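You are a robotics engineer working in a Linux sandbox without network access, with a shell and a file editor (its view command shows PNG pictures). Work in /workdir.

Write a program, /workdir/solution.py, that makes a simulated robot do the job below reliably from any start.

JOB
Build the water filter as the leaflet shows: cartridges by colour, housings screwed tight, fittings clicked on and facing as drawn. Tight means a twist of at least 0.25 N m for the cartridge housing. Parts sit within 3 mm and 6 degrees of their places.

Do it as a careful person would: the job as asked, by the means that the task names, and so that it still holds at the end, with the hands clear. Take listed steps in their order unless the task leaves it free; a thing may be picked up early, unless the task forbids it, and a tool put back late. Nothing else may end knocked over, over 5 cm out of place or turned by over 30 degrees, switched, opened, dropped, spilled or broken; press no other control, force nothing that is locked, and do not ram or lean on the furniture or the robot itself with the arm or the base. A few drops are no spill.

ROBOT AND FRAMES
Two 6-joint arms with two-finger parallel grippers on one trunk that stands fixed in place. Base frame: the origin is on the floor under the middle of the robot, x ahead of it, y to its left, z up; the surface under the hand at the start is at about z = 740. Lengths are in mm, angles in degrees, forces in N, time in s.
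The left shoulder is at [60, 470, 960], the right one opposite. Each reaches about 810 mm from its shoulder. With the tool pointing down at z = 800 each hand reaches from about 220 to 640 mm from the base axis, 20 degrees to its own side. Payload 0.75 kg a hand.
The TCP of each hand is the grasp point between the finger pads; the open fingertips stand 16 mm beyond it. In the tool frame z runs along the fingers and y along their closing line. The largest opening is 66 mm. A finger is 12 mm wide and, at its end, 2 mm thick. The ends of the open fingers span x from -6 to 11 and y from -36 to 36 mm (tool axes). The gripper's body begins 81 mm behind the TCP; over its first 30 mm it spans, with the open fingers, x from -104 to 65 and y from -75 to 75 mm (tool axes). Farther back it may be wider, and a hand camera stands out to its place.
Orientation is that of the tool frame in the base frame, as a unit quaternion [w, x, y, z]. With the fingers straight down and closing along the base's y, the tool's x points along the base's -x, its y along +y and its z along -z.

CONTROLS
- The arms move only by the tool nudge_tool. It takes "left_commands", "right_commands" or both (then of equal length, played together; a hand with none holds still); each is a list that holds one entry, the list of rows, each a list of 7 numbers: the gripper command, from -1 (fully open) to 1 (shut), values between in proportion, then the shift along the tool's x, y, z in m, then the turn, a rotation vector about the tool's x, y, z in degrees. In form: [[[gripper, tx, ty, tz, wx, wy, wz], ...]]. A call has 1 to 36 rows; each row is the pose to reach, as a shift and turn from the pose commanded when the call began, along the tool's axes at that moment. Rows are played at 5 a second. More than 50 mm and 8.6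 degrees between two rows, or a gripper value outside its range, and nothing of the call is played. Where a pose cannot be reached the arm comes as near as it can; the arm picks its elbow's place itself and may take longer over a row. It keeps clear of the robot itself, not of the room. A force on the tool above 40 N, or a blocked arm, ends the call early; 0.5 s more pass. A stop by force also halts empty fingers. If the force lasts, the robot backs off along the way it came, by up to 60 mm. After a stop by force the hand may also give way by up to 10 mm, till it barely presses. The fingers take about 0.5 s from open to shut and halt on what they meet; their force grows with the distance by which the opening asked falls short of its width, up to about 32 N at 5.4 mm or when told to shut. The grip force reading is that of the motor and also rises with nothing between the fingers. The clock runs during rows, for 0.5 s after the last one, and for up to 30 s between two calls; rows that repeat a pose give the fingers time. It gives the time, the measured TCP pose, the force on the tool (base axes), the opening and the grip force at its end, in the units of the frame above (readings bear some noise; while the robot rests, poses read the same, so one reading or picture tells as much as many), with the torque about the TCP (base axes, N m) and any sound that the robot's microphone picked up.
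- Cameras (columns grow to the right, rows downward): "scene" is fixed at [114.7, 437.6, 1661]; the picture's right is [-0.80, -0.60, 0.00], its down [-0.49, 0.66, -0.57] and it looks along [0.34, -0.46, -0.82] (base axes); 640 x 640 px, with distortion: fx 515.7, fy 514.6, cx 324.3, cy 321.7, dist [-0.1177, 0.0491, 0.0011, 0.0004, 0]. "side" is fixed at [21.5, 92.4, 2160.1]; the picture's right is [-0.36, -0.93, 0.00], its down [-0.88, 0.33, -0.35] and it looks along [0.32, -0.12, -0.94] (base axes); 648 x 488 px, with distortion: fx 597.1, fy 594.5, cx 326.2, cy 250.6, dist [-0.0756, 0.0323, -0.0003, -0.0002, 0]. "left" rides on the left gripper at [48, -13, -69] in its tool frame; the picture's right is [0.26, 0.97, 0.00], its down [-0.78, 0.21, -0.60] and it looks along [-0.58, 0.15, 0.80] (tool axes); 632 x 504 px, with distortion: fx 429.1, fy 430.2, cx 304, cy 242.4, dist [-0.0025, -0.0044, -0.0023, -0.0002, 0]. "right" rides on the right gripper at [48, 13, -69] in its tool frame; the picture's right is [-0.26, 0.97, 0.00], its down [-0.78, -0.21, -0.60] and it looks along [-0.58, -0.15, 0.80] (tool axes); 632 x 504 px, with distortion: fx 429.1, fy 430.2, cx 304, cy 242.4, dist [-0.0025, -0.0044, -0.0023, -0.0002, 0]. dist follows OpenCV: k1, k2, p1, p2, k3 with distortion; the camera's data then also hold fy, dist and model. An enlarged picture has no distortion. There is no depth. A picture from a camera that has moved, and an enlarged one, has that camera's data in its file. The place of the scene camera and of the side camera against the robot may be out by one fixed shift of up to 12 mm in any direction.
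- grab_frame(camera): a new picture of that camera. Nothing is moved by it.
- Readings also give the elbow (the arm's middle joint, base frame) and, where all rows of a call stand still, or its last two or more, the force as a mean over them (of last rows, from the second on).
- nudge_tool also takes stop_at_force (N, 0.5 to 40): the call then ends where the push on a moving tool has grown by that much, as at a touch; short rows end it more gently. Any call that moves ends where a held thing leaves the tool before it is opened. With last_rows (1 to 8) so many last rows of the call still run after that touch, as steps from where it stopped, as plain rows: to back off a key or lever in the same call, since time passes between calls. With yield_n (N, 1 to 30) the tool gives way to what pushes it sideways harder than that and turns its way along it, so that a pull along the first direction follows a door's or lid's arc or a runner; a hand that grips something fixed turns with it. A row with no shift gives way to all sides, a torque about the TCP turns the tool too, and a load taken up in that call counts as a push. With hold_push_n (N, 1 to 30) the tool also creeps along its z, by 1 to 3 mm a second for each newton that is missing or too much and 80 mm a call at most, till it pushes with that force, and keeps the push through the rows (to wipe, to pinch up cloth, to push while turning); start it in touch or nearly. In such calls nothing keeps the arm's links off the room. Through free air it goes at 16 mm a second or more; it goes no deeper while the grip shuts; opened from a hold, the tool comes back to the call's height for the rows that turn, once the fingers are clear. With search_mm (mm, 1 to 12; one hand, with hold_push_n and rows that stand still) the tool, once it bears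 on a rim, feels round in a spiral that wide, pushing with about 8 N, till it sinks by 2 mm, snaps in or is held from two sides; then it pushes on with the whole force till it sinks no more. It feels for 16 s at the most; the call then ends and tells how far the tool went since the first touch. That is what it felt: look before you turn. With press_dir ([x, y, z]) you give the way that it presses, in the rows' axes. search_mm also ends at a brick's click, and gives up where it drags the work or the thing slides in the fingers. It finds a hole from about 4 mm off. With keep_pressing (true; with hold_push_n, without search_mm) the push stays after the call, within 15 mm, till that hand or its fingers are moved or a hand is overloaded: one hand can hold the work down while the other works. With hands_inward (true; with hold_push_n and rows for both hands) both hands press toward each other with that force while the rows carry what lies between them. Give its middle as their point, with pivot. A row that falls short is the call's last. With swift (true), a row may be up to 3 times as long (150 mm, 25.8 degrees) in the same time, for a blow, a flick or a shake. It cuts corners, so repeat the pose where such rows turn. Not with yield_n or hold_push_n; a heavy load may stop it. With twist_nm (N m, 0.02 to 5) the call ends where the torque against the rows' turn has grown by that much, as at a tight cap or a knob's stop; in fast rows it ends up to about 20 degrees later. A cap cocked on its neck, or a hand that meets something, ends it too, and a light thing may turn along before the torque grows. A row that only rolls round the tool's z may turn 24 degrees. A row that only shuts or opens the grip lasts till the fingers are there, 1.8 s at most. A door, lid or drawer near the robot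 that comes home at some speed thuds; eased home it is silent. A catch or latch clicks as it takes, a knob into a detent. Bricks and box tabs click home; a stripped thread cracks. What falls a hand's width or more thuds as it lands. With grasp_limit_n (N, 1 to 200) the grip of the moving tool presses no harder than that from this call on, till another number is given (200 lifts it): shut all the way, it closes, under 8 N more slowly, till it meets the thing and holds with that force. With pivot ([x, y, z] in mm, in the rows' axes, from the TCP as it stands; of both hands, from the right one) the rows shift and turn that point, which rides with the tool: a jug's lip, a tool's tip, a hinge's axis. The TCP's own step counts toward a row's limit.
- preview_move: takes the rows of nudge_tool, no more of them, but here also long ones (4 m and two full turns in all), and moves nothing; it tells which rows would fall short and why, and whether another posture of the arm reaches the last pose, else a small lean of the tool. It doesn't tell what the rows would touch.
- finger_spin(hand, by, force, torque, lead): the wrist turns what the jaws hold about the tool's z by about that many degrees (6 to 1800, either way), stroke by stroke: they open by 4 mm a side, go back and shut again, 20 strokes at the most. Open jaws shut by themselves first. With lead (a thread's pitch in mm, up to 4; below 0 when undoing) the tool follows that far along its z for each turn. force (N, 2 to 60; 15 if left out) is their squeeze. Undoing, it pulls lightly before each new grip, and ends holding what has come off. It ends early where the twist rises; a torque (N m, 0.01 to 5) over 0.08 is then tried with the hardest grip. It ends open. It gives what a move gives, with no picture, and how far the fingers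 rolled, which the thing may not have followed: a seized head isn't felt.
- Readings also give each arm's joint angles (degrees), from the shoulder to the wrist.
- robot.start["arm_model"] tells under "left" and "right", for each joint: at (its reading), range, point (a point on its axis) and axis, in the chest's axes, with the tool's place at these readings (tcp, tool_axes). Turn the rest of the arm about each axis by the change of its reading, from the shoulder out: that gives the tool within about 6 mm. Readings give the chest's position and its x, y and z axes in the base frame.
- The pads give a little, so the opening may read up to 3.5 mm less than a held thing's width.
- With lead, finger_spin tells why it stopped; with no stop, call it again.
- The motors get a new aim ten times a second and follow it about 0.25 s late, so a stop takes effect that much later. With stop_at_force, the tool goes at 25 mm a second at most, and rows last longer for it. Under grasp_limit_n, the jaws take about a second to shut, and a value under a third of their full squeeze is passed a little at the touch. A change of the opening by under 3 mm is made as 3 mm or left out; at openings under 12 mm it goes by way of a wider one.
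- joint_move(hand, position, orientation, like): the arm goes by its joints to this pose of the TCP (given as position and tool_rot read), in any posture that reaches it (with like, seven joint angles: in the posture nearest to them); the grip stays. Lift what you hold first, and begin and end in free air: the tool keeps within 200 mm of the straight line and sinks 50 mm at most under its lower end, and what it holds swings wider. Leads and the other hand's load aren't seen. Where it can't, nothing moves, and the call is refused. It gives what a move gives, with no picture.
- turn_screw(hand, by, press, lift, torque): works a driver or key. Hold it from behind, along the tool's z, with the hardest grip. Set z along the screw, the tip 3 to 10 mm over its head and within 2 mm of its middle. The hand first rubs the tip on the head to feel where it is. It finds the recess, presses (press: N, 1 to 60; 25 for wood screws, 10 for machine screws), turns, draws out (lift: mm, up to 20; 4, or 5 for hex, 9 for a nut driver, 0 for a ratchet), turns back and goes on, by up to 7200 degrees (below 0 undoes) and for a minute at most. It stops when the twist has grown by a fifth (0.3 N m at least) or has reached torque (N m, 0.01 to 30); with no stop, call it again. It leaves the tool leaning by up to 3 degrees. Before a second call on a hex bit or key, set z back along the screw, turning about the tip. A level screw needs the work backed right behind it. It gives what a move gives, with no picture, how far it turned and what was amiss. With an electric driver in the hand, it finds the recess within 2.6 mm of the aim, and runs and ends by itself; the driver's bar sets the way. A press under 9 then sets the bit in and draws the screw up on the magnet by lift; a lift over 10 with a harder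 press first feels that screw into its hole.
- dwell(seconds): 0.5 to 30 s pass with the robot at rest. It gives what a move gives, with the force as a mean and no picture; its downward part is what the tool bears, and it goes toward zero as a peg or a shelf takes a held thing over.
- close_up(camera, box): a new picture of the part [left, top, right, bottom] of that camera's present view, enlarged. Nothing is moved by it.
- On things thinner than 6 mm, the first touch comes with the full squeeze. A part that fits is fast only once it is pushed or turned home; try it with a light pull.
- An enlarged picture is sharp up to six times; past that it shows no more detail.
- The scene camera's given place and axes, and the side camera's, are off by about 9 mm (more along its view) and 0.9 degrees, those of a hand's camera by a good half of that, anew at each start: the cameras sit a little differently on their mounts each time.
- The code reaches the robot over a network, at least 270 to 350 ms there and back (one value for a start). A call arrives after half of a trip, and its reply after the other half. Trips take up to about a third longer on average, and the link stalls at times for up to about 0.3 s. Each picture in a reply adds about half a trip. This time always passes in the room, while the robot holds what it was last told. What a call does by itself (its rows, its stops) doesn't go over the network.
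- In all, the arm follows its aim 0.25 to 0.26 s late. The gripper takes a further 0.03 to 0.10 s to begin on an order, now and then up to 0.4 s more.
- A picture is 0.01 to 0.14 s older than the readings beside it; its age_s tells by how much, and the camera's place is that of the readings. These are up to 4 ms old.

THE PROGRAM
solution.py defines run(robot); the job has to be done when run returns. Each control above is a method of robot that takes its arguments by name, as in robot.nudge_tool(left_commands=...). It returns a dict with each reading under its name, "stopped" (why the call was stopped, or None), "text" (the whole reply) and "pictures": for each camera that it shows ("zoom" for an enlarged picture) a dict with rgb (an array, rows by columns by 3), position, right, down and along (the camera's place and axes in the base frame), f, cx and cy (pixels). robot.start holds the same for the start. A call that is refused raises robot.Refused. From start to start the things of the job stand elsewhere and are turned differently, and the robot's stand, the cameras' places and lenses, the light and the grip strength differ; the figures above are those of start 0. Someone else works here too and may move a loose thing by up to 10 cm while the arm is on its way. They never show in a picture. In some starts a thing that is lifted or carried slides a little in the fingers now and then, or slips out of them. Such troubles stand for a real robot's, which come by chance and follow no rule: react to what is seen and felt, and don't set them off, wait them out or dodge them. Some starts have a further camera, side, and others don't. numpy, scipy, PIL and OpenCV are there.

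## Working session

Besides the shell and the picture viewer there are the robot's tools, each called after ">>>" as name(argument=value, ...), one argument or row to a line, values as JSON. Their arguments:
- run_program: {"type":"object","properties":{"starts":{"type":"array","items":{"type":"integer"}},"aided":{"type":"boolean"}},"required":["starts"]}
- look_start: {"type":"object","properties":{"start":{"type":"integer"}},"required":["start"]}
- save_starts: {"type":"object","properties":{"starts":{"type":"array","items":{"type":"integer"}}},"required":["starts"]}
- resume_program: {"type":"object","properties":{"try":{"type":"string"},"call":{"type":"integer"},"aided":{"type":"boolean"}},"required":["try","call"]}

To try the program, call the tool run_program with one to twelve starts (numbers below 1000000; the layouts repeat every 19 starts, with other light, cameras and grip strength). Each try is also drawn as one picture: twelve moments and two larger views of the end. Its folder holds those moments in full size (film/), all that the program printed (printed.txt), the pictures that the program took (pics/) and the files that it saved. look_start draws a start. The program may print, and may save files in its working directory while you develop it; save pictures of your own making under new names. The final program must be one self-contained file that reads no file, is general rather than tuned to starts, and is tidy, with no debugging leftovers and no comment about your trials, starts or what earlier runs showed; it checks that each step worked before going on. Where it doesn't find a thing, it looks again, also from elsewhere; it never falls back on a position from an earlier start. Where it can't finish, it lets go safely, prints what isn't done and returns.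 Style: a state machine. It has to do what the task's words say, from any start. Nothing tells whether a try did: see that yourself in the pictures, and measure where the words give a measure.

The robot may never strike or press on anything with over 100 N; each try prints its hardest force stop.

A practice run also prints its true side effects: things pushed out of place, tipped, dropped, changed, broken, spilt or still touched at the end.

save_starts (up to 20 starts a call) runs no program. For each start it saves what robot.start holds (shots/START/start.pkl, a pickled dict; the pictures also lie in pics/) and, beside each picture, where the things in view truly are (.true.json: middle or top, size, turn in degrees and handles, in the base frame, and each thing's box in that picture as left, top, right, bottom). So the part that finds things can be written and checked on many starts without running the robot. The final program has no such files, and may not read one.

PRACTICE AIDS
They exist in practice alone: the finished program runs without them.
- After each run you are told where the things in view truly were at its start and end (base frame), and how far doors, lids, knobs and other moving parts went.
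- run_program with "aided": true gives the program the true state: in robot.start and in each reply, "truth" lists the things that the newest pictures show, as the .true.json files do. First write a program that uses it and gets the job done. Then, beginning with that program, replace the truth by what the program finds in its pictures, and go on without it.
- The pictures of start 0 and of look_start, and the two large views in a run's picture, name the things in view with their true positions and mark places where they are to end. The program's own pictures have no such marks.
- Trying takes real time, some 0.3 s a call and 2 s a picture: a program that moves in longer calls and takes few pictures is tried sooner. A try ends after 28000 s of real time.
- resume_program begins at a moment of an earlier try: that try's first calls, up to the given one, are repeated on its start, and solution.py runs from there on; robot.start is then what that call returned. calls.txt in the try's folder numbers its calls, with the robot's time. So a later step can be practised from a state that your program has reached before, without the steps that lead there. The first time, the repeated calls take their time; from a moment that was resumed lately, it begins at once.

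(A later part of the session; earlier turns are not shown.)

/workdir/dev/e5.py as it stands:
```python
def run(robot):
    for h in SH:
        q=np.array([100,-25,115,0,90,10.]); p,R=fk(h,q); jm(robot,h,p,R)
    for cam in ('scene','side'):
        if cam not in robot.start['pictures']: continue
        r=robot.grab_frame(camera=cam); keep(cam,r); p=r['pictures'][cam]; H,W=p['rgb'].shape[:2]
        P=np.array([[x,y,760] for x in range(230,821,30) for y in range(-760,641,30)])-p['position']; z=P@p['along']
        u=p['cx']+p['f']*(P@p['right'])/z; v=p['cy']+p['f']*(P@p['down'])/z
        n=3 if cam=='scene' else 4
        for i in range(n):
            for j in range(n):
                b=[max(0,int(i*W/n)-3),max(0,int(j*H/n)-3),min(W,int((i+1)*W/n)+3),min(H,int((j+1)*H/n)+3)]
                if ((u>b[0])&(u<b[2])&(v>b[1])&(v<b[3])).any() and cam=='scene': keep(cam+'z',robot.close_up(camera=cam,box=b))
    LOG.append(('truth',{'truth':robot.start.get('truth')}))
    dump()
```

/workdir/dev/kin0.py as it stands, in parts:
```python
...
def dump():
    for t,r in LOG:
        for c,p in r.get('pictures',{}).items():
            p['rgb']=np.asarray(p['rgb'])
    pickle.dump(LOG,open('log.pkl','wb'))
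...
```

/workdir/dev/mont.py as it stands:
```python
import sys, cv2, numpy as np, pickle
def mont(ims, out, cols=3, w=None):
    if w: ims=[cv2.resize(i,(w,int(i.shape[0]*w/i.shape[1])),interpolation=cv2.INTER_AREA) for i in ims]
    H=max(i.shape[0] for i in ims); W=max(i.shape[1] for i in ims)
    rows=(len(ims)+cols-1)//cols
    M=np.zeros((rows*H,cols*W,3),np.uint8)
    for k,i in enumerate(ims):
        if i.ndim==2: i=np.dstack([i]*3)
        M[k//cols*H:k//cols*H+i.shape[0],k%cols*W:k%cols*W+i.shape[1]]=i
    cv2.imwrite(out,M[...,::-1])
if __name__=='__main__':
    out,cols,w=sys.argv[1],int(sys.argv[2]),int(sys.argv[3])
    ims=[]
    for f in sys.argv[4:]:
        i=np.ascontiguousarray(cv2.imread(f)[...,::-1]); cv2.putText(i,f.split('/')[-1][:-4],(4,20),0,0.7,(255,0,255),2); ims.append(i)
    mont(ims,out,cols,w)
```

```bash
mkdir -p /workdir/src; cd /workdir
cat > src/a_geometry.py <<'EOF'
"""Builds the water filter of the leaflet with two arms.

Lengths are in mm and angles in degrees. A pose is a 4 x 4 matrix.
"""
import cv2
import numpy as np
from scipy.optimize import least_squares
from scipy.spatial import ConvexHull
from scipy.spatial.transform import Rotation

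TABLE = 740.0
X, Y, Z = np.eye(3)
HANDS = ("left", "right")


# ---------------------------------------------------------------- geometry

def norm(v):
    return np.linalg.norm(v, axis=-1)


def unit(v):
    v = np.asarray(v, float)
    return v / (norm(v)[..., None] + 1e-12)


def dot(a, b):
    return (a * b).sum(-1)


def angle(a, b):
    return np.degrees(np.arccos(np.clip(dot(unit(a), unit(b)), -1, 1)))


def wrap(degrees):
    return (degrees + 180) % 360 - 180


def rot(vector):
    """Rotation matrix of a rotation vector."""
    return Rotation.from_rotvec(np.radians(vector)).as_matrix()


def rot_vector(R):
    return np.degrees(Rotation.from_matrix(R[..., :3, :3]).as_rotvec())


def about(axis, degrees):
    """Rotation matrices about axis 0, 1 or 2."""
    a = np.radians(degrees)
    i, j = (axis + 1) % 3, (axis + 2) % 3
    R = np.zeros(np.shape(a) + (3, 3))
    R[..., axis, axis] = 1
    R[..., i, i] = R[..., j, j] = np.cos(a)
    R[..., j, i] = np.sin(a)
    R[..., i, j] = -np.sin(a)
    return R


def pose(p=(0, 0, 0), R=np.eye(3)):
    T = np.zeros(np.broadcast_shapes(np.shape(p)[:-1], np.shape(R)[:-2]) + (4, 4))
    T[..., :3, :3], T[..., :3, 3], T[..., 3, 3] = R, p, 1
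    return T


def inverse(T):
    R = np.swapaxes(T[..., :3, :3], -1, -2)
    return pose(-(R @ T[..., :3, 3:])[..., 0], R)


def apply(T, points):
    points = np.asarray(points, float)
    if points.ndim == 1:
        return T[..., :3, :3] @ points + T[..., :3, 3]
    return points @ np.swapaxes(T[..., :3, :3], -1, -2) + T[..., None, :3, 3]


def shifted(T, shift):
    return pose(shift) @ T


def moved(T, step, centre):
    """T shifted by step[:3] and turned by step[3:] about a point, in world axes."""
    R = rot(step[3:])
    return pose(centre + step[:3] - R @ centre, R) @ T


def difference(A, B, point=(0, 0, 0)):
    """The shift of a body point and the turn that lead from pose A to pose B."""
    turn = B[..., :3, :3] @ np.swapaxes(A[..., :3, :3], -1, -2)
    return np.concatenate([apply(B, point) - apply(A, point), rot_vector(turn)], -1)


def align(a, b):
    """The smallest rotation that takes direction a to direction b."""
    axis = np.cross(a, b)
    if norm(axis) < 1e-9:
        axis = np.cross(a, [0.3, 0.5, 0.8])
    return rot(unit(axis) * angle(a, b))


def heading(v):
    return np.degrees(np.arctan2(v[..., 1], v[..., 0]))


# ---------------------------------------------------------------- kinematics

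SHOULDER = {"left": np.array([60.0, 470, 960]), "right": np.array([60.0, -470, 960])}
MIRROR = {"left": np.array([-1, 1, 1, -1, 1, -1]), "right": np.ones(6)}
UPPER_ARM, FOREARM, HAND_LENGTH = np.hypot(300, 60), 300.0, 199.8
ELBOW_SET = np.degrees(np.arctan2(60, 300))
FLANGE = about(1, 90.0)
JOINT_RANGE = np.array([[-115, 115], [-80, 68], [12, 165], [-150, 150], [8, 123], [-172, 172]])


def chain(hand, q):
    """Tool pose, elbow, wrist and the six joint axes for joint angles q."""
    q = np.asarray(q, float) * MIRROR[hand]
    waist = about(2, q[..., 0])
    elbow = SHOULDER[hand] + (waist @ about(1, q[..., 1] + ELBOW_SET))[..., 2] * UPPER_ARM
    forearm = waist @ about(1, q[..., 1] + q[..., 2] - 90)
    wrist = elbow + forearm[..., 0] * FOREARM
    rolled = forearm @ about(0, q[..., 3])
    R = rolled @ about(1, q[..., 4]) @ about(0, q[..., 5]) @ FLANGE
    axes = np.stack([waist[..., 2], waist[..., 1], waist[..., 1],
                     forearm[..., 0], rolled[..., 1], R[..., 2]], -2)
    return pose(wrist + R[..., 2] * HAND_LENGTH, R), elbow, wrist, axes * MIRROR[hand][:, None]


def forward(hand, q):
    return chain(hand, q)[0]


def jacobian(hand, q):
    """Tool shift and turn for each degree of each joint."""
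    T, elbow, wrist, axes = chain(hand, q)
    points = np.array([SHOULDER[hand]] * 2 + [elbow] + [wrist] * 3)
    return np.hstack([np.radians(np.cross(axes, T[:3, 3] - points)), axes]).T


def joints_for(hand, T):
    """Elbow-up joint angles for tool poses; NaN where the arm is too short."""
    w = T[..., :3, 3] - T[..., :3, 2] * HAND_LENGTH - SHOULDER[hand]
    span, out = norm(w), norm(w[..., :2])
    cosine = (UPPER_ARM ** 2 + span ** 2 - FOREARM ** 2) / (2 * UPPER_ARM * span)
    upper = np.arctan2(out, w[..., 2]) - np.arccos(np.where(abs(cosine) <= 1, cosine, np.nan))
    pitch = np.degrees(np.arctan2(UPPER_ARM * np.cos(upper) - w[..., 2], out - UPPER_ARM * np.sin(upper)))
    lift = np.degrees(upper) - ELBOW_SET
    M = about(1, -pitch) @ about(2, -heading(w)) @ T[..., :3, :3] @ FLANGE.T
    wrist = np.degrees([np.arctan2(M[..., 1, 0], -M[..., 2, 0]), np.arccos(np.clip(M[..., 0, 0], -1, 1)),
                        np.arctan2(M[..., 0, 1], M[..., 0, 2])])
    return np.stack([heading(w), lift, pitch + 90 - lift, *wrist], -1) * MIRROR[hand]


def joint_margin(q):
    """How far the joints are from the ends of their working range."""
    margin = np.minimum(q - JOINT_RANGE[:, 0], JOINT_RANGE[:, 1] - q).min(-1)
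    return np.nan_to_num(margin, nan=-99.0)
EOF
cat > src/b_shapes.py <<'EOF'


# ---------------------------------------------------------------- shapes

class Cylinder:
    """A solid or hollow cylinder along the z of its frame."""

    def __init__(self, frame, radius, low, high, bore=0.0):
        self.into = inverse(frame @ pose(Z * (low + high) / 2))
        self.radius, self.half, self.bore = radius, (high - low) / 2, bore

    def distance(self, points):
        p = apply(self.into, points)
        a, b = np.hypot(p[..., 0], p[..., 1]) - self.radius, abs(p[..., 2]) - self.half
        return np.hypot(np.maximum(a, 0), np.maximum(b, 0)) + np.minimum(np.maximum(a, b), 0)

    def hides(self, points, eye, grow):
        p = apply(self.into, points)
        d = apply(self.into, eye) - p + 1e-7
        a, b = dot(d[:, :2], d[:, :2]), dot(p[:, :2], d[:, :2])
        square = b * b - a * (dot(p[:, :2], p[:, :2]) - (self.radius + grow) ** 2)
        root = np.sqrt(np.maximum(square, 0))
        ends = (np.array([[-1], [1]]) * (self.half + grow) - p[:, 2]) / d[:, 2]
        enter = np.maximum(np.maximum((-b - root) / a, ends.min(0)), 0)
        leave = np.minimum(np.minimum((-b + root) / a, ends.max(0)), 1)
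        hit = (square > 0) & (enter < leave)
        if self.bore:
            widest = np.maximum(*(norm(p[:, :2] + d[:, :2] * t[:, None]) for t in (enter, leave)))
            hit &= widest > self.bore - grow
        return hit

    def surface(self, spacing):
        count = max(6, int(2 * np.pi * self.radius / spacing))
        ring = about(2, np.arange(count) * 360 / count)[..., 0] * self.radius
        levels = np.linspace(-self.half, self.half, int(2 * self.half / spacing) + 2)
        points = [ring + Z * z for z in levels] + [[Z * self.half, -Z * self.half]]
        return apply(inverse(self.into), np.vstack(points))


class Hull:
    """The convex hull of some corners."""

    def __init__(self, corners):
        self.corners = np.array(corners, float)
        self.planes = np.unique(ConvexHull(self.corners).equations.round(5), axis=0)

    @classmethod
    def box(cls, xs, ys, zs):
        return cls([(x, y, z) for x in xs for y in ys for z in zs])

    def distance(self, points):
        return (points @ self.planes[:, :3].T + self.planes[:, 3]).max(-1)

    def hides(self, points, eye, grow):
        height = points @ self.planes[:, :3].T + self.planes[:, 3] - grow
        rate = (eye - points) @ self.planes[:, :3].T + 1e-7
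        enter = np.where(rate < 0, -height / rate, 0).max(1)
        leave = np.where(rate > 0, -height / rate, 1).min(1)
        return np.maximum(enter, 0) < np.minimum(leave, 1)

    def surface(self, spacing):
        points = []
        for i, a in enumerate(self.corners):
            for b in self.corners[:i]:
                points.append(np.linspace(a, b, int(norm(a - b) / spacing) + 2))
        points = np.vstack(points)
        points = points[self.distance(points) > -0.5]
        order = np.argsort(norm(points[:, None] - self.corners).min(1), kind="stable")
        first = np.unique(np.floor(points[order] / spacing), axis=0, return_index=True)[1]
        return points[order][first]


class Shape:
    """A rigid thing: edges by which it is seen, and solids that hide and collide."""

    def __init__(self, spacing=3.0):
        self.spacing = spacing
        self.solids, self._rims, self._limbs = [], [], []

    def _count(self, length, least):
        return max(least, int(length / self.spacing))

    def rim(self, points, along, faces, outward, colour, crease, convex=True):
        """Edge points between two faces; a crease shows even where it is no outline."""
        columns = [points, along, *faces, outward, [COLOURS.index(colour), crease, convex]]
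        self._rims.append(np.stack([np.broadcast_to(c, points.shape) for c in columns], 1))

    def limb(self, a, b, radii, colour, least=1, facing=np.zeros(3)):
        """The two outlines of a cone from a to b, where they face the given way."""
        length = norm(b - a)
        count = self._count(length, least)
        t = (np.arange(count)[:, None] + 0.5) / count
        slope = (radii[0] - radii[1]) / np.hypot(length, radii[0] - radii[1])
        for side in (1, -1):
            data = np.hstack([radii[0] + t * (radii[1] - radii[0]), t * 0 + slope, t * 0 + side])
            columns = [a + t * (b - a), unit(b - a), facing, data, [COLOURS.index(colour)] * 3]
            self._limbs.append(np.stack([np.broadcast_to(c, data.shape) for c in columns], 1))

    def lathe(self, profile, colour, frame=np.eye(4), creases=(), bore=0.0):
        """A turned body; the profile is (radius, height) from below, round the outside, to above."""
        profile = np.array(profile, float)
        steps = np.diff(profile, axis=0)
        normals = unit(np.c_[steps[:, 1], -steps[:, 0]])
        axis = frame[:3, 2]
        for i, (radius, height) in enumerate(profile[1:-1], 1):
            count = self._count(2 * np.pi * round(radius), 14)
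            out = about(2, 5 + np.arange(count) * 360 / count)[..., 0] @ frame[:3, :3].T
            faces = [out * n[0] + axis * n[1] for n in normals[i - 1:i + 1]]
            convex = steps[i - 1, 0] * steps[i, 1] > steps[i - 1, 1] * steps[i, 0]
            self.rim(apply(frame, Z * height) + out * radius, np.cross(axis, out), faces,
                     faces[0] + faces[1], colour, i in creases, convex)
        for a, b in zip(profile, profile[1:]):
            if b[1] - a[1] > 1.6:
                self.limb(apply(frame, Z * a[1]), apply(frame, Z * b[1]), (a[0], b[0]), colour)
                self.solids.append(Cylinder(frame, (a[0] + b[0]) / 2, a[1], b[1], bore))
        return self

    def tube(self, path, radius, colour):
        path = np.array(path, float)
        for a, b in zip(path, path[1:]):
            self.limb(a, b, (radius, radius), colour)
            self.solids.append(Cylinder(pose(a, align(Z, b - a)), radius, 0, norm(b - a)))
        return self

    def patch(self, corners, colour):
        """A flat marking, its corners anticlockwise."""
        corners = np.array(corners, float)
        up = unit(np.cross(corners[1] - corners[0], corners[2] - corners[1]))
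        for a, b in zip(corners, np.roll(corners, -1, 0)):
            count = self._count(norm(b - a), 3)
            points = a + (np.arange(count)[:, None] + 1) / (count + 1) * (b - a)
            self.rim(points, unit(b - a), (up, up), np.cross(unit(b - a), up), colour, True)
        return self

    def finish(self):
        self.rims = np.concatenate(self._rims or [np.zeros((0, 6, 3))]).transpose(1, 0, 2)
        self.limbs = np.concatenate(self._limbs or [np.zeros((0, 5, 3))]).transpose(1, 0, 2)
        self.cloud = np.vstack([solid.surface(9.0) for solid in self.solids])
        self.centre = (self.cloud.min(0) + self.cloud.max(0)) / 2
        self.size = norm(self.cloud - self.centre).max()
        return self

    def distance(self, points):
        return np.min([solid.distance(points) for solid in self.solids], 0)

    def hides(self, points, eye, grow):
        return np.any([solid.hides(points, eye, grow) for solid in self.solids], 0)

    def edges(self, eye):
        """All edge samples: place, tangent, outward, colour, and whether the eye sees them."""
        points, along, first, second, outward, flags = self.rims
        front = [dot(eye - points, face) > 0 for face in (first, second)]
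        shown = ((front[0] != front[1]) & (flags[:, 2] > 0)) | (front[0] & front[1] & (flags[:, 1] > 0))
        middle, axis, facing, data, colour = self.limbs
        radius, slope, side = data.T[..., None]
        level = dot(eye - middle, axis)[:, None]
        toward = eye - middle - axis * level
        flat = np.sqrt(1 - slope ** 2)
        cosine = (radius - slope * level / flat) / (norm(toward)[:, None] + 1e-9)
        sine = np.sqrt(np.maximum(1 - cosine ** 2, 0))
        out = unit(toward) * cosine + np.cross(axis, unit(toward)) * sine * side
        points = np.vstack([points, middle + out * radius])
        shown = np.r_[shown, (sine[:, 0] > 0) & (dot(out[:, None] * facing[:, None], np.ones(3))[:, 0] >= 0)]
        shown[shown] = ~self.hides(points[shown], eye, -0.4)
        return (points, np.vstack([along, axis * flat - out * slope]),
                np.vstack([outward, out * flat + axis * slope]),
                np.r_[flags[:, 0], colour[:, 0]].astype(int), shown)


COLOURS = ["any", "red", "green", "blue", "yellow", "brass", "orange", "cream", "white", "grey", "black",
           "glass", "chrome"]
EOF
sed -i 's/(dot(out\[:, None\] \* facing\[:, None\], np.ones(3))\[:, 0\] >= 0)/(dot(out, facing) >= 0)/' src/b_shapes.py
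cat > src/d_vision.py <<'EOF'


# ---------------------------------------------------------------- vision

class View:
    """A picture with the pose of its camera."""

    def __init__(self, picture):
        self.rgb = np.asarray(picture["rgb"])
        self.image = self.rgb.astype(np.float32)
        self.size = np.array(self.rgb.shape[1::-1])
        self.focal = np.array([picture["f"], picture.get("fy", picture["f"])], float)
        self.middle = np.array([picture["cx"], picture["cy"]], float)
        self.lens = np.array(picture.get("dist", np.zeros(5)), float)
        u, _, v = np.linalg.svd(np.array([picture["right"], picture["down"], picture["along"]]).T)
        self.given = pose(picture["position"], u @ v)
        self.pose = self.given
        self.screens = []

    @property
    def eye(self):
        return self.pose[:3, 3]

    def pixels(self, points):
        q = (points - self.eye) @ self.pose[:3, :3]
        x = q[..., :2] / np.maximum(q[..., 2:], 1e-2)
        if self.lens.any():
            k1, k2, p1, p2, k3 = self.lens
            r, a, b = np.minimum(dot(x, x), 2), x[..., 0], x[..., 1]
            x = x * (1 + r * (k1 + r * (k2 + r * k3)))[..., None] + np.stack(
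                [2 * p1 * a * b + p2 * (r + 2 * a * a), p1 * (r + 2 * b * b) + 2 * p2 * a * b], -1)
        return x * self.focal + self.middle

    def rays(self, pixels):
        x = (np.asarray(pixels, float) - self.middle) / self.focal
        x = cv2.undistortPoints(x.reshape(-1, 1, 2), np.eye(3), self.lens)[:, 0]
        return np.c_[x, np.ones(len(x))] @ self.pose[:3, :3].T

    def on_level(self, pixels, height):
        rays = self.rays(pixels)
        return self.eye + rays * (height - self.eye[2]) / np.minimum(rays[:, 2:], -1e-3)

    def scale(self, point):
        """Pixels for each mm at a point."""
        return self.focal[0] / max((point - self.eye) @ self.pose[:3, 2], 10)

    def inside(self, pixels, border=4):
        return ((pixels >= border) & (pixels < self.size - 1 - border)).all(-1)

    def hidden(self, points, others, grow=1.0):
        """Which points lie behind the other things, given as (shape, pose)."""
        hidden = np.zeros(len(points), bool)
        rays = unit(points - self.eye)
        for shape, T in [*others, *self.screens]:
            centre = apply(T, shape.centre) - self.eye
            near = ~hidden & (norm(np.cross(rays, centre)) < shape.size + 3)
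            if near.any():
                into = inverse(T)
                start = points[near] - rays[near] * (grow + 1.5)
                hidden[near] = shape.hides(apply(into, start), apply(into, self.eye), grow)
        return hidden

    def sample(self, pixels):
        pixels = pixels.astype(np.float32)
        return cv2.remap(self.image, pixels[..., 0], pixels[..., 1], cv2.INTER_LINEAR,
                         borderMode=cv2.BORDER_REPLICATE)


class Outline:
    """The edge samples of a shape at a pose that a view should show."""

    def __init__(self, view, shape, T, others=()):
        points, along, outward, colours, shown = shape.edges(apply(inverse(T), view.eye))
        index = np.flatnonzero(shown)
        self.whole = max(len(index), 1)
        points = apply(T, points[index])
        pixels = view.pixels(points)
        keep = view.inside(pixels)
        keep[keep] = ~view.hidden(points[keep], others)
        self.index = index[keep]
        self.points, self.pixels, self.colours = points[keep], pixels[keep], colours[self.index]
        along, outward = (view.pixels(self.points + 0.05 * v[self.index] @ T[:3, :3].T) - self.pixels
                          for v in (along, outward))
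        normals = unit(np.c_[along[:, 1], -along[:, 0]])
        self.normals = normals * np.where(dot(outward, normals) < 0, -1, 1)[:, None]
        self.view = view

    def __len__(self):
        return len(self.index)

    def measure(self, reach):
        """Offset along each normal to the likeliest edge within reach, and its contrast."""
        steps = np.arange(-reach - 2, reach + 3, dtype=float)
        line = self.pixels[:, None] + self.normals[:, None] * steps[:, None]
        along = self.normals[:, None, ::-1] * [1.5, -1.5]
        profile = sum(self.view.sample(line + k * along) for k in (-1, 0, 1)) / 3
        slope = norm(profile[:, 2:] - profile[:, :-2]) * 160 / (profile[:, 1:-1].mean(2) + 40)
        before, here, after = slope[:, :-2], slope[:, 1:-1], slope[:, 2:]
        peaks = here * (here >= after) * (here > before)
        steps = steps[2:-2]
        best = (np.sqrt(np.minimum(peaks, 60)) * np.exp(-(steps / reach) ** 2)).argmax(1)
        pick = np.arange(len(best)), best
        bend = np.minimum(before[pick] - 2 * here[pick] + after[pick], -1e-6)
        return steps[best] + np.clip((before[pick] - after[pick]) / (2 * bend), -1, 1), peaks[pick]

    def gradient(self, centre):
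        """Pixels along each normal for each mm and degree that the shape moves."""
        base = self.pixels
        shift = np.stack([dot(self.view.pixels(self.points + 0.01 * e) - base, self.normals) / 0.01
                          for e in np.eye(3)], 1)
        return np.hstack([shift, np.radians(np.cross(self.points - centre, shift))])


class Fit:
    """A fitted pose, the share of edges that agree with it, and its information matrix."""

    def __init__(self, T, quality=0.0, seen=0.0, information=np.zeros((6, 6))):
        self.pose, self.quality, self.seen, self.information = T, quality, seen, information


def fit_pose(views, shape, T, stiffness, others=(), reach=4.0, anchor=None):
    """Moves a shape onto the edges in the views; stiffness ties it to the anchor pose."""
    anchor = T if anchor is None else anchor
    stiffness = np.diag(stiffness) if np.ndim(stiffness) == 1 else stiffness
    fit = Fit(T)
    for share in (1, 1, 0.7, 0.5, 0.35, 0.25, 0.15, 0.1):
        centre = apply(T, shape.centre)
        rows, whole = [], 0
        for view in views:
            outline = Outline(view, shape, T, others)
            whole += outline.whole
            if len(outline):
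                scale = view.scale(centre)
                span = int(np.clip(reach * share * scale, 3, 30))
                offset, contrast = outline.measure(span)
                fine = max(1.0, 0.3 * scale)
                rows.append(np.c_[outline.gradient(centre), offset, contrast,
                                  offset * 0 + max(span / 4, 0.8 * fine), offset * 0 + fine])
        if sum(map(len, rows)) < 10:
            return Fit(T)
        rows = np.vstack(rows)
        J, (offset, contrast, spread, fine) = rows[:, :6], rows[:, 6:].T
        pull = stiffness @ difference(T, anchor, shape.centre)
        step = np.zeros(6)
        for _ in range(4):
            weight = np.minimum(contrast / 20, 1) / (1 + ((offset - J @ step) / spread) ** 2) / (2 * spread) ** 2
            information = J.T @ (J * weight[:, None])
            step = np.linalg.solve(information + stiffness + 1e-3 * np.eye(6), J.T @ (weight * offset) + pull)
        T = moved(T, step, centre)
        agree = (abs(offset - J @ step) < 1.2 * fine) & (contrast > 6)
        fit = Fit(T, agree.mean(), len(rows) / whole, information)
    return fit
EOF
cat > dev/core.py <<'EOF'
import sys,glob,pickle,time,os
sys.path.insert(0,'/workdir/dev')
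for _f in sorted(glob.glob('/workdir/src/*.py')): exec(compile(open(_f).read(),_f,'exec'))
from mont import mont
np.set_printoptions(precision=2,suppress=True,linewidth=200)
def draw(v,items,im=None,others=(),col=(255,0,255),r=1):
    im=v.rgb.copy() if im is None else im
    for sh,T in items:
        for u in Outline(v,sh,T,others).pixels: cv2.circle(im,(int(u[0]*16),int(u[1]*16)),int(16*r),col,-1,cv2.LINE_AA,4)
    return im
def readpose(r,h):
    w,x,y,z=r[h+'_tool_rot']; return pose(r[h+'_position'],Rotation.from_quat([x,y,z,w]).as_matrix())
def readq(r,h):
    q=np.delete(np.array(r[h+'_joint angles'],float),2); W=np.array([20,20,20,12,12,12.])
    J=jacobian(h,q)*W[:,None]; e=difference(forward(h,q),readpose(r,h))*W
    return q+np.linalg.solve(J.T@J+np.eye(6)*30**2,J.T@e)
EOF
cat > dev/cal1.py <<'EOF'
from core import *
L=pickle.load(open('runs/004_start1/log.pkl','rb'))[:-1]
G,Ts,Q=pickle.load(open('dev/fb.pkl','rb'))
CAL={}
for h in HANDS:
    D=[(readq(r,h),View(r['pictures'][h]).given,T,r) for (hh,r),T in zip(L,Ts) if hh==h]
    M=np.array([inverse(forward(h,q))@g for q,g,T,r in D]); print('mount spread',M[:,:3,3].std(0),M[:,:3,3].mean(0), 'fk-read',np.std([difference(forward(h,q),readpose(r,h)) for q,g,T,r in D],0))
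    Mm=pose(M[:,:3,3].mean(0),Rotation.from_matrix(M[:,:3,:3]).mean().as_matrix())
    def cam(x,q): return moved(forward(h,q+x[:6])@moved(Mm,x[6:12],Mm[:3,3]),x[12:],SHOULDER[h])
    def res(x): return np.r_[np.ravel([difference(cam(x,q),T,[0,0,200])*[1,1,1,3,3,3] for q,g,T,r in D]),x*.2/np.array([2]*6+[4]*3+[.5]*3+[4]*3+[.3]*3)]
    s=least_squares(res,np.zeros(18)); print(h,s.x.reshape(3,6),s.fun[:-18].reshape(-1,6).std(0)); CAL[h]=(s.x,Mm)
L=pickle.load(open('runs/006_start1/log.pkl','rb')); out=[]
for (h,n),r in L:
    x,Mm=CAL[h]; k='zoom' if 'zoom' in r['pictures'] else h; p=r['pictures'][k]
    T=moved(forward(h,readq(r,h)+x[:6])@moved(Mm,x[6:12],Mm[:3,3]),x[12:],SHOULDER[h])
    x,Mm=CAL['right']; Tr=moved(forward('right',readq(r,'right')+x[:6])@moved(Mm,x[6:12],Mm[:3,3]),x[12:],SHOULDER['right'])
    out.append(dict(h=h,n=n,p=p,T=T,rightcam=Tr,w=r[h+'_grip_width']))
pickle.dump((CAL,out),open('dev/parts.pkl','wb'))
def ortho(o,T,xs,ys,k):
    v=View(o['p']); v.pose=o['T']; gx,gy=np.meshgrid(np.arange(xs[0],xs[1],1/k),np.arange(ys[0],ys[1],1/k))
    im=np.ascontiguousarray(v.sample(v.pixels(apply(T,np.stack([gx,gy,gx*0],-1).reshape(-1,3))).reshape(*gx.shape,2)).astype(np.uint8))
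    for x in range(xs[0],xs[1],10):
        for y in range(ys[0],ys[1],10): cv2.circle(im,(int((x-xs[0])*k),int((y-ys[0])*k)),2 if x%50==0 and y%50==0 else 1,(255,0,0) if x and y else (0,0,255),-1)
    return im
H=[o for o in out if o['n']=='hand']; F=[o for o in out if o['n']=='finger']; ims=[]
x,Mm=CAL['right']
for o,fr,xs,ys,k in ((H[0],pose(R=np.c_[Y,Z,X]),(-100,100),(-240,30),3.3),(H[1],pose(R=np.c_[X,Z,-Y]),(-130,80),(-240,30),3.3),(F[0],pose(R=np.c_[Y,Z,X]),(0,80),(-100,30),6.8)):
    tool=o['rightcam']@inverse(moved(Mm,x[6:12],Mm[:3,3])); ims.append(ortho(o,tool@fr,xs,ys,k))
mont(ims,'v/a.png',3)
EOF
cd /workdir; python3 dev/cal1.py
```

```text
mount spread [0.11 0.17 0.14] [ 47.7  -12.77 -69.55] fk-read [0.01 0.02 0.01 0.04 0.04 0.05]
left [[ 0.71  0.14 -0.49 -1.71 -1.35 -2.58]
 [ 1.55  2.3  -2.51  0.4  -0.15  0.13]
 [-5.73  0.46 -2.14  0.03 -0.14 -0.02]] [0.16 0.2  0.17 0.14 0.22 0.2 ]
mount spread [0.19 0.4  0.18] [ 48.47  12.63 -69.48] fk-read [0.01 0.02 0.01 0.05 0.05 0.04]
right [[ 0.64  0.3  -0.27 -3.22  1.08  3.16]
 [-1.49 -4.79  7.27 -0.76 -0.25  0.26]
 [-0.09  4.88 -0.54 -0.29 -0.24  0.01]] [0.17 0.18 0.23 0.18 0.3  0.19]
```

View /workdir/v/a.png

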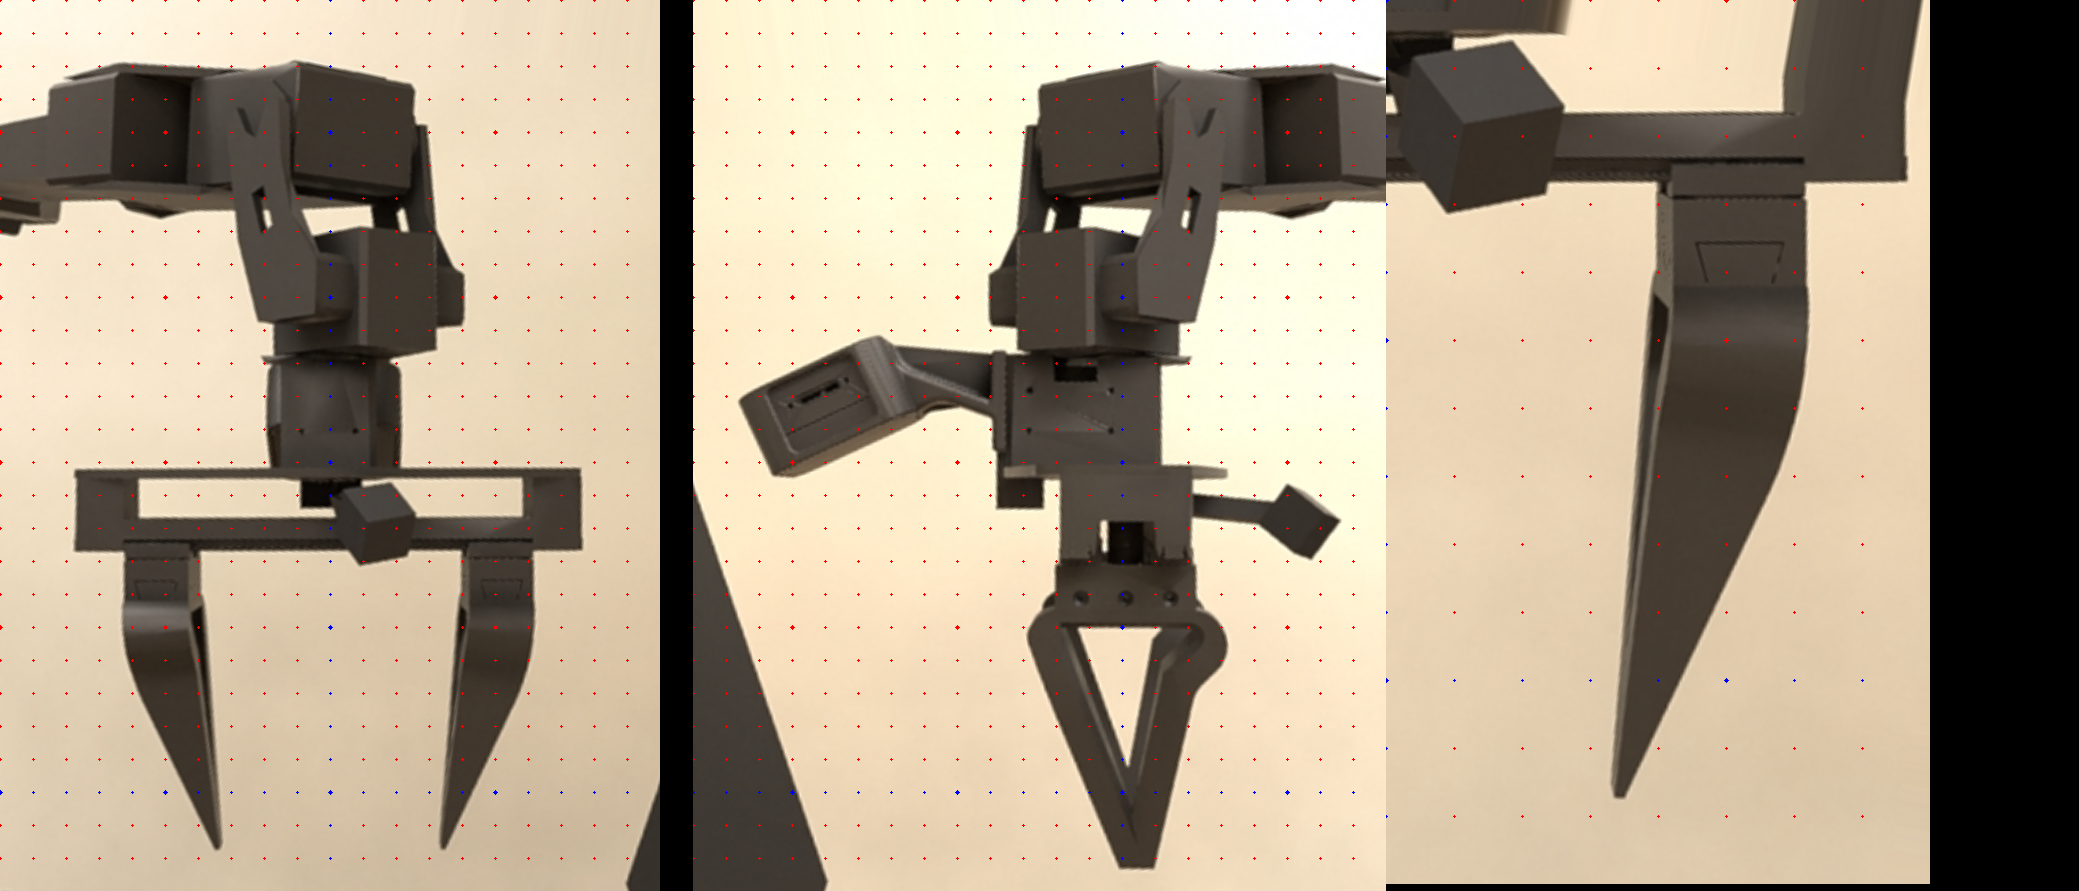

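```bash
cd /workdir
python3 - <<'EOF'
import sys; sys.path.insert(0,'dev')
from core import *
CAL,O=pickle.load(open('dev/parts.pkl','rb'))
ims=[]
for n,ks in (('plug',(0,1)),('strainer',(0,1)),('cap',(0,1)),('collar',(0,3)),('resin',(0,)),('sed',(1,)),('seal',(0,1)),('hl',(0,1,3)),('hs',(0,1)),('stand',(0,))):
    o=[x for x in O if x['n']==n]; ims+=[o[k]['p']['rgb'][::-1,::-1] for k in ks]
mont(ims,'v/a.png',6,330)
EOF
```

```text
(no output)
```

View /workdir/v/a.png

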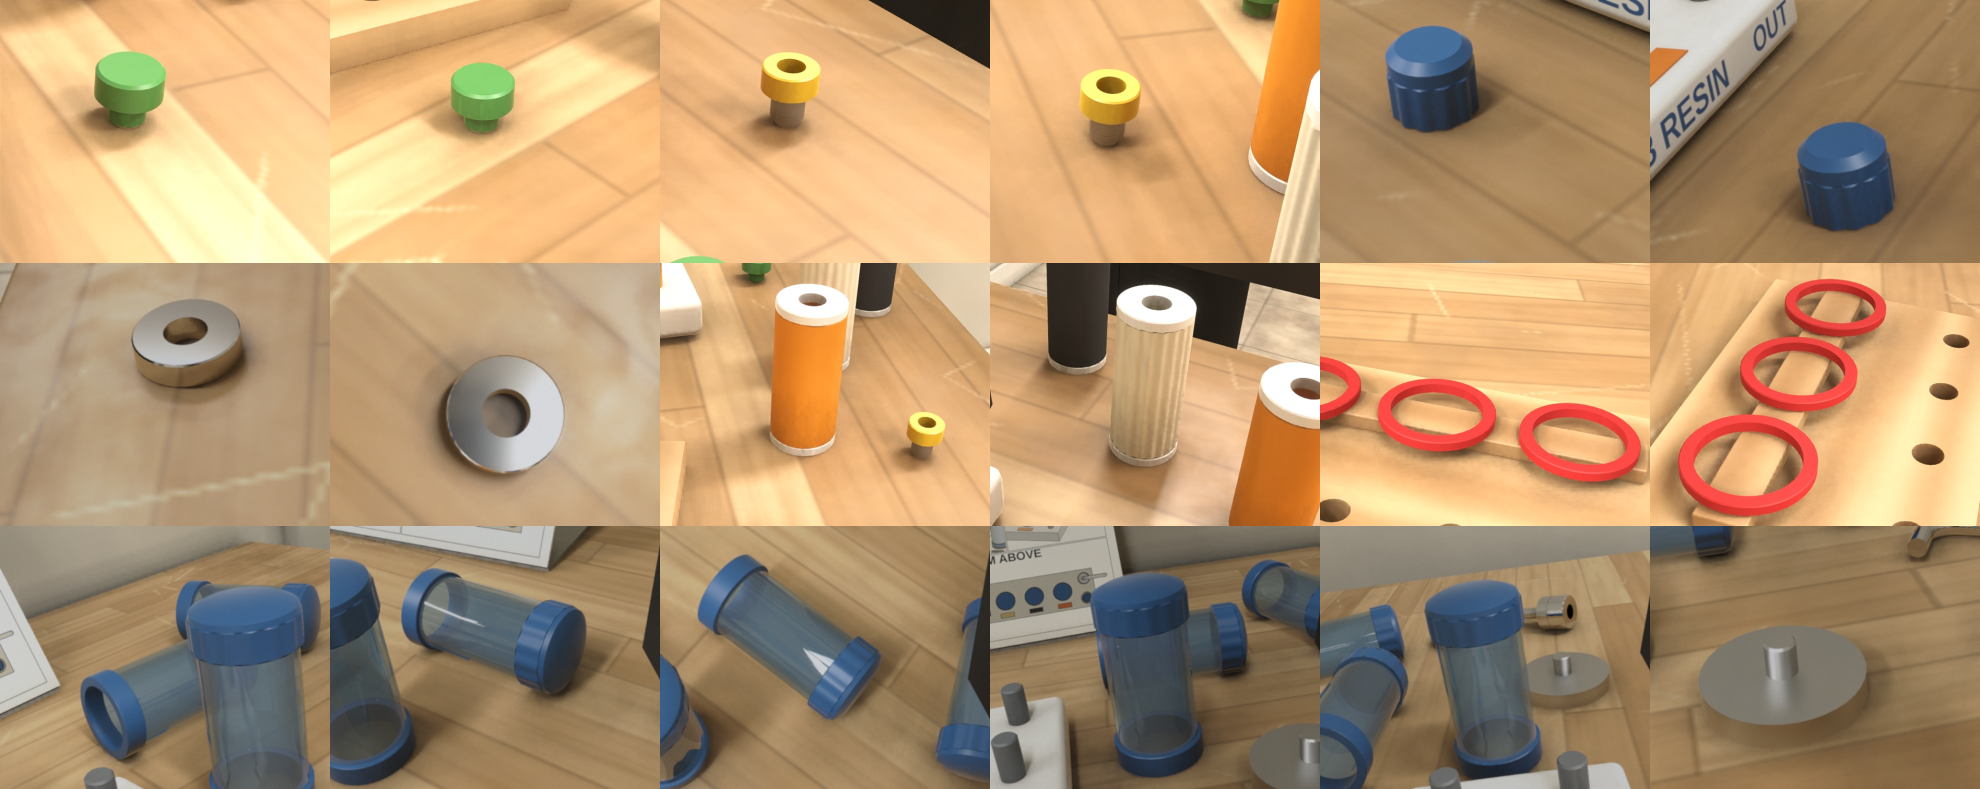

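```bash
cd /workdir; cat > dev/ortho.py <<'EOF'
from core import *
CAL,O=pickle.load(open('dev/parts.pkl','rb'))
def ortho(o,c,s,k):
    v=View(o['p']); v.pose=o['T']; gx,gy=np.meshgrid(np.arange(-s,s,1/k),np.arange(s,-s,-1/k))
    im=np.ascontiguousarray(v.sample(v.pixels((np.stack([gx,gy,gx*0],-1)+c).reshape(-1,3)).reshape(*gx.shape,2)).astype(np.uint8))
    for x in range(-s,s,10):
        for y in range(-s,s,10): cv2.circle(im,(int((x+s)*k),int((s-y)*k)),2,(255,0,0) if x and y else (0,0,255),-1)
    return im
g=lambda n,k:[x for x in O if x['n']==n][k]
mont([ortho(g('faucet',3),[520,-550,750],80,4),ortho(g('gauge',7),[295,-100,751],40,8),ortho(g('elbow',2),[600,-40,755],40,8)],'v/a.png',3)
EOF
python3 dev/ortho.py
```

```text
(no output)
```

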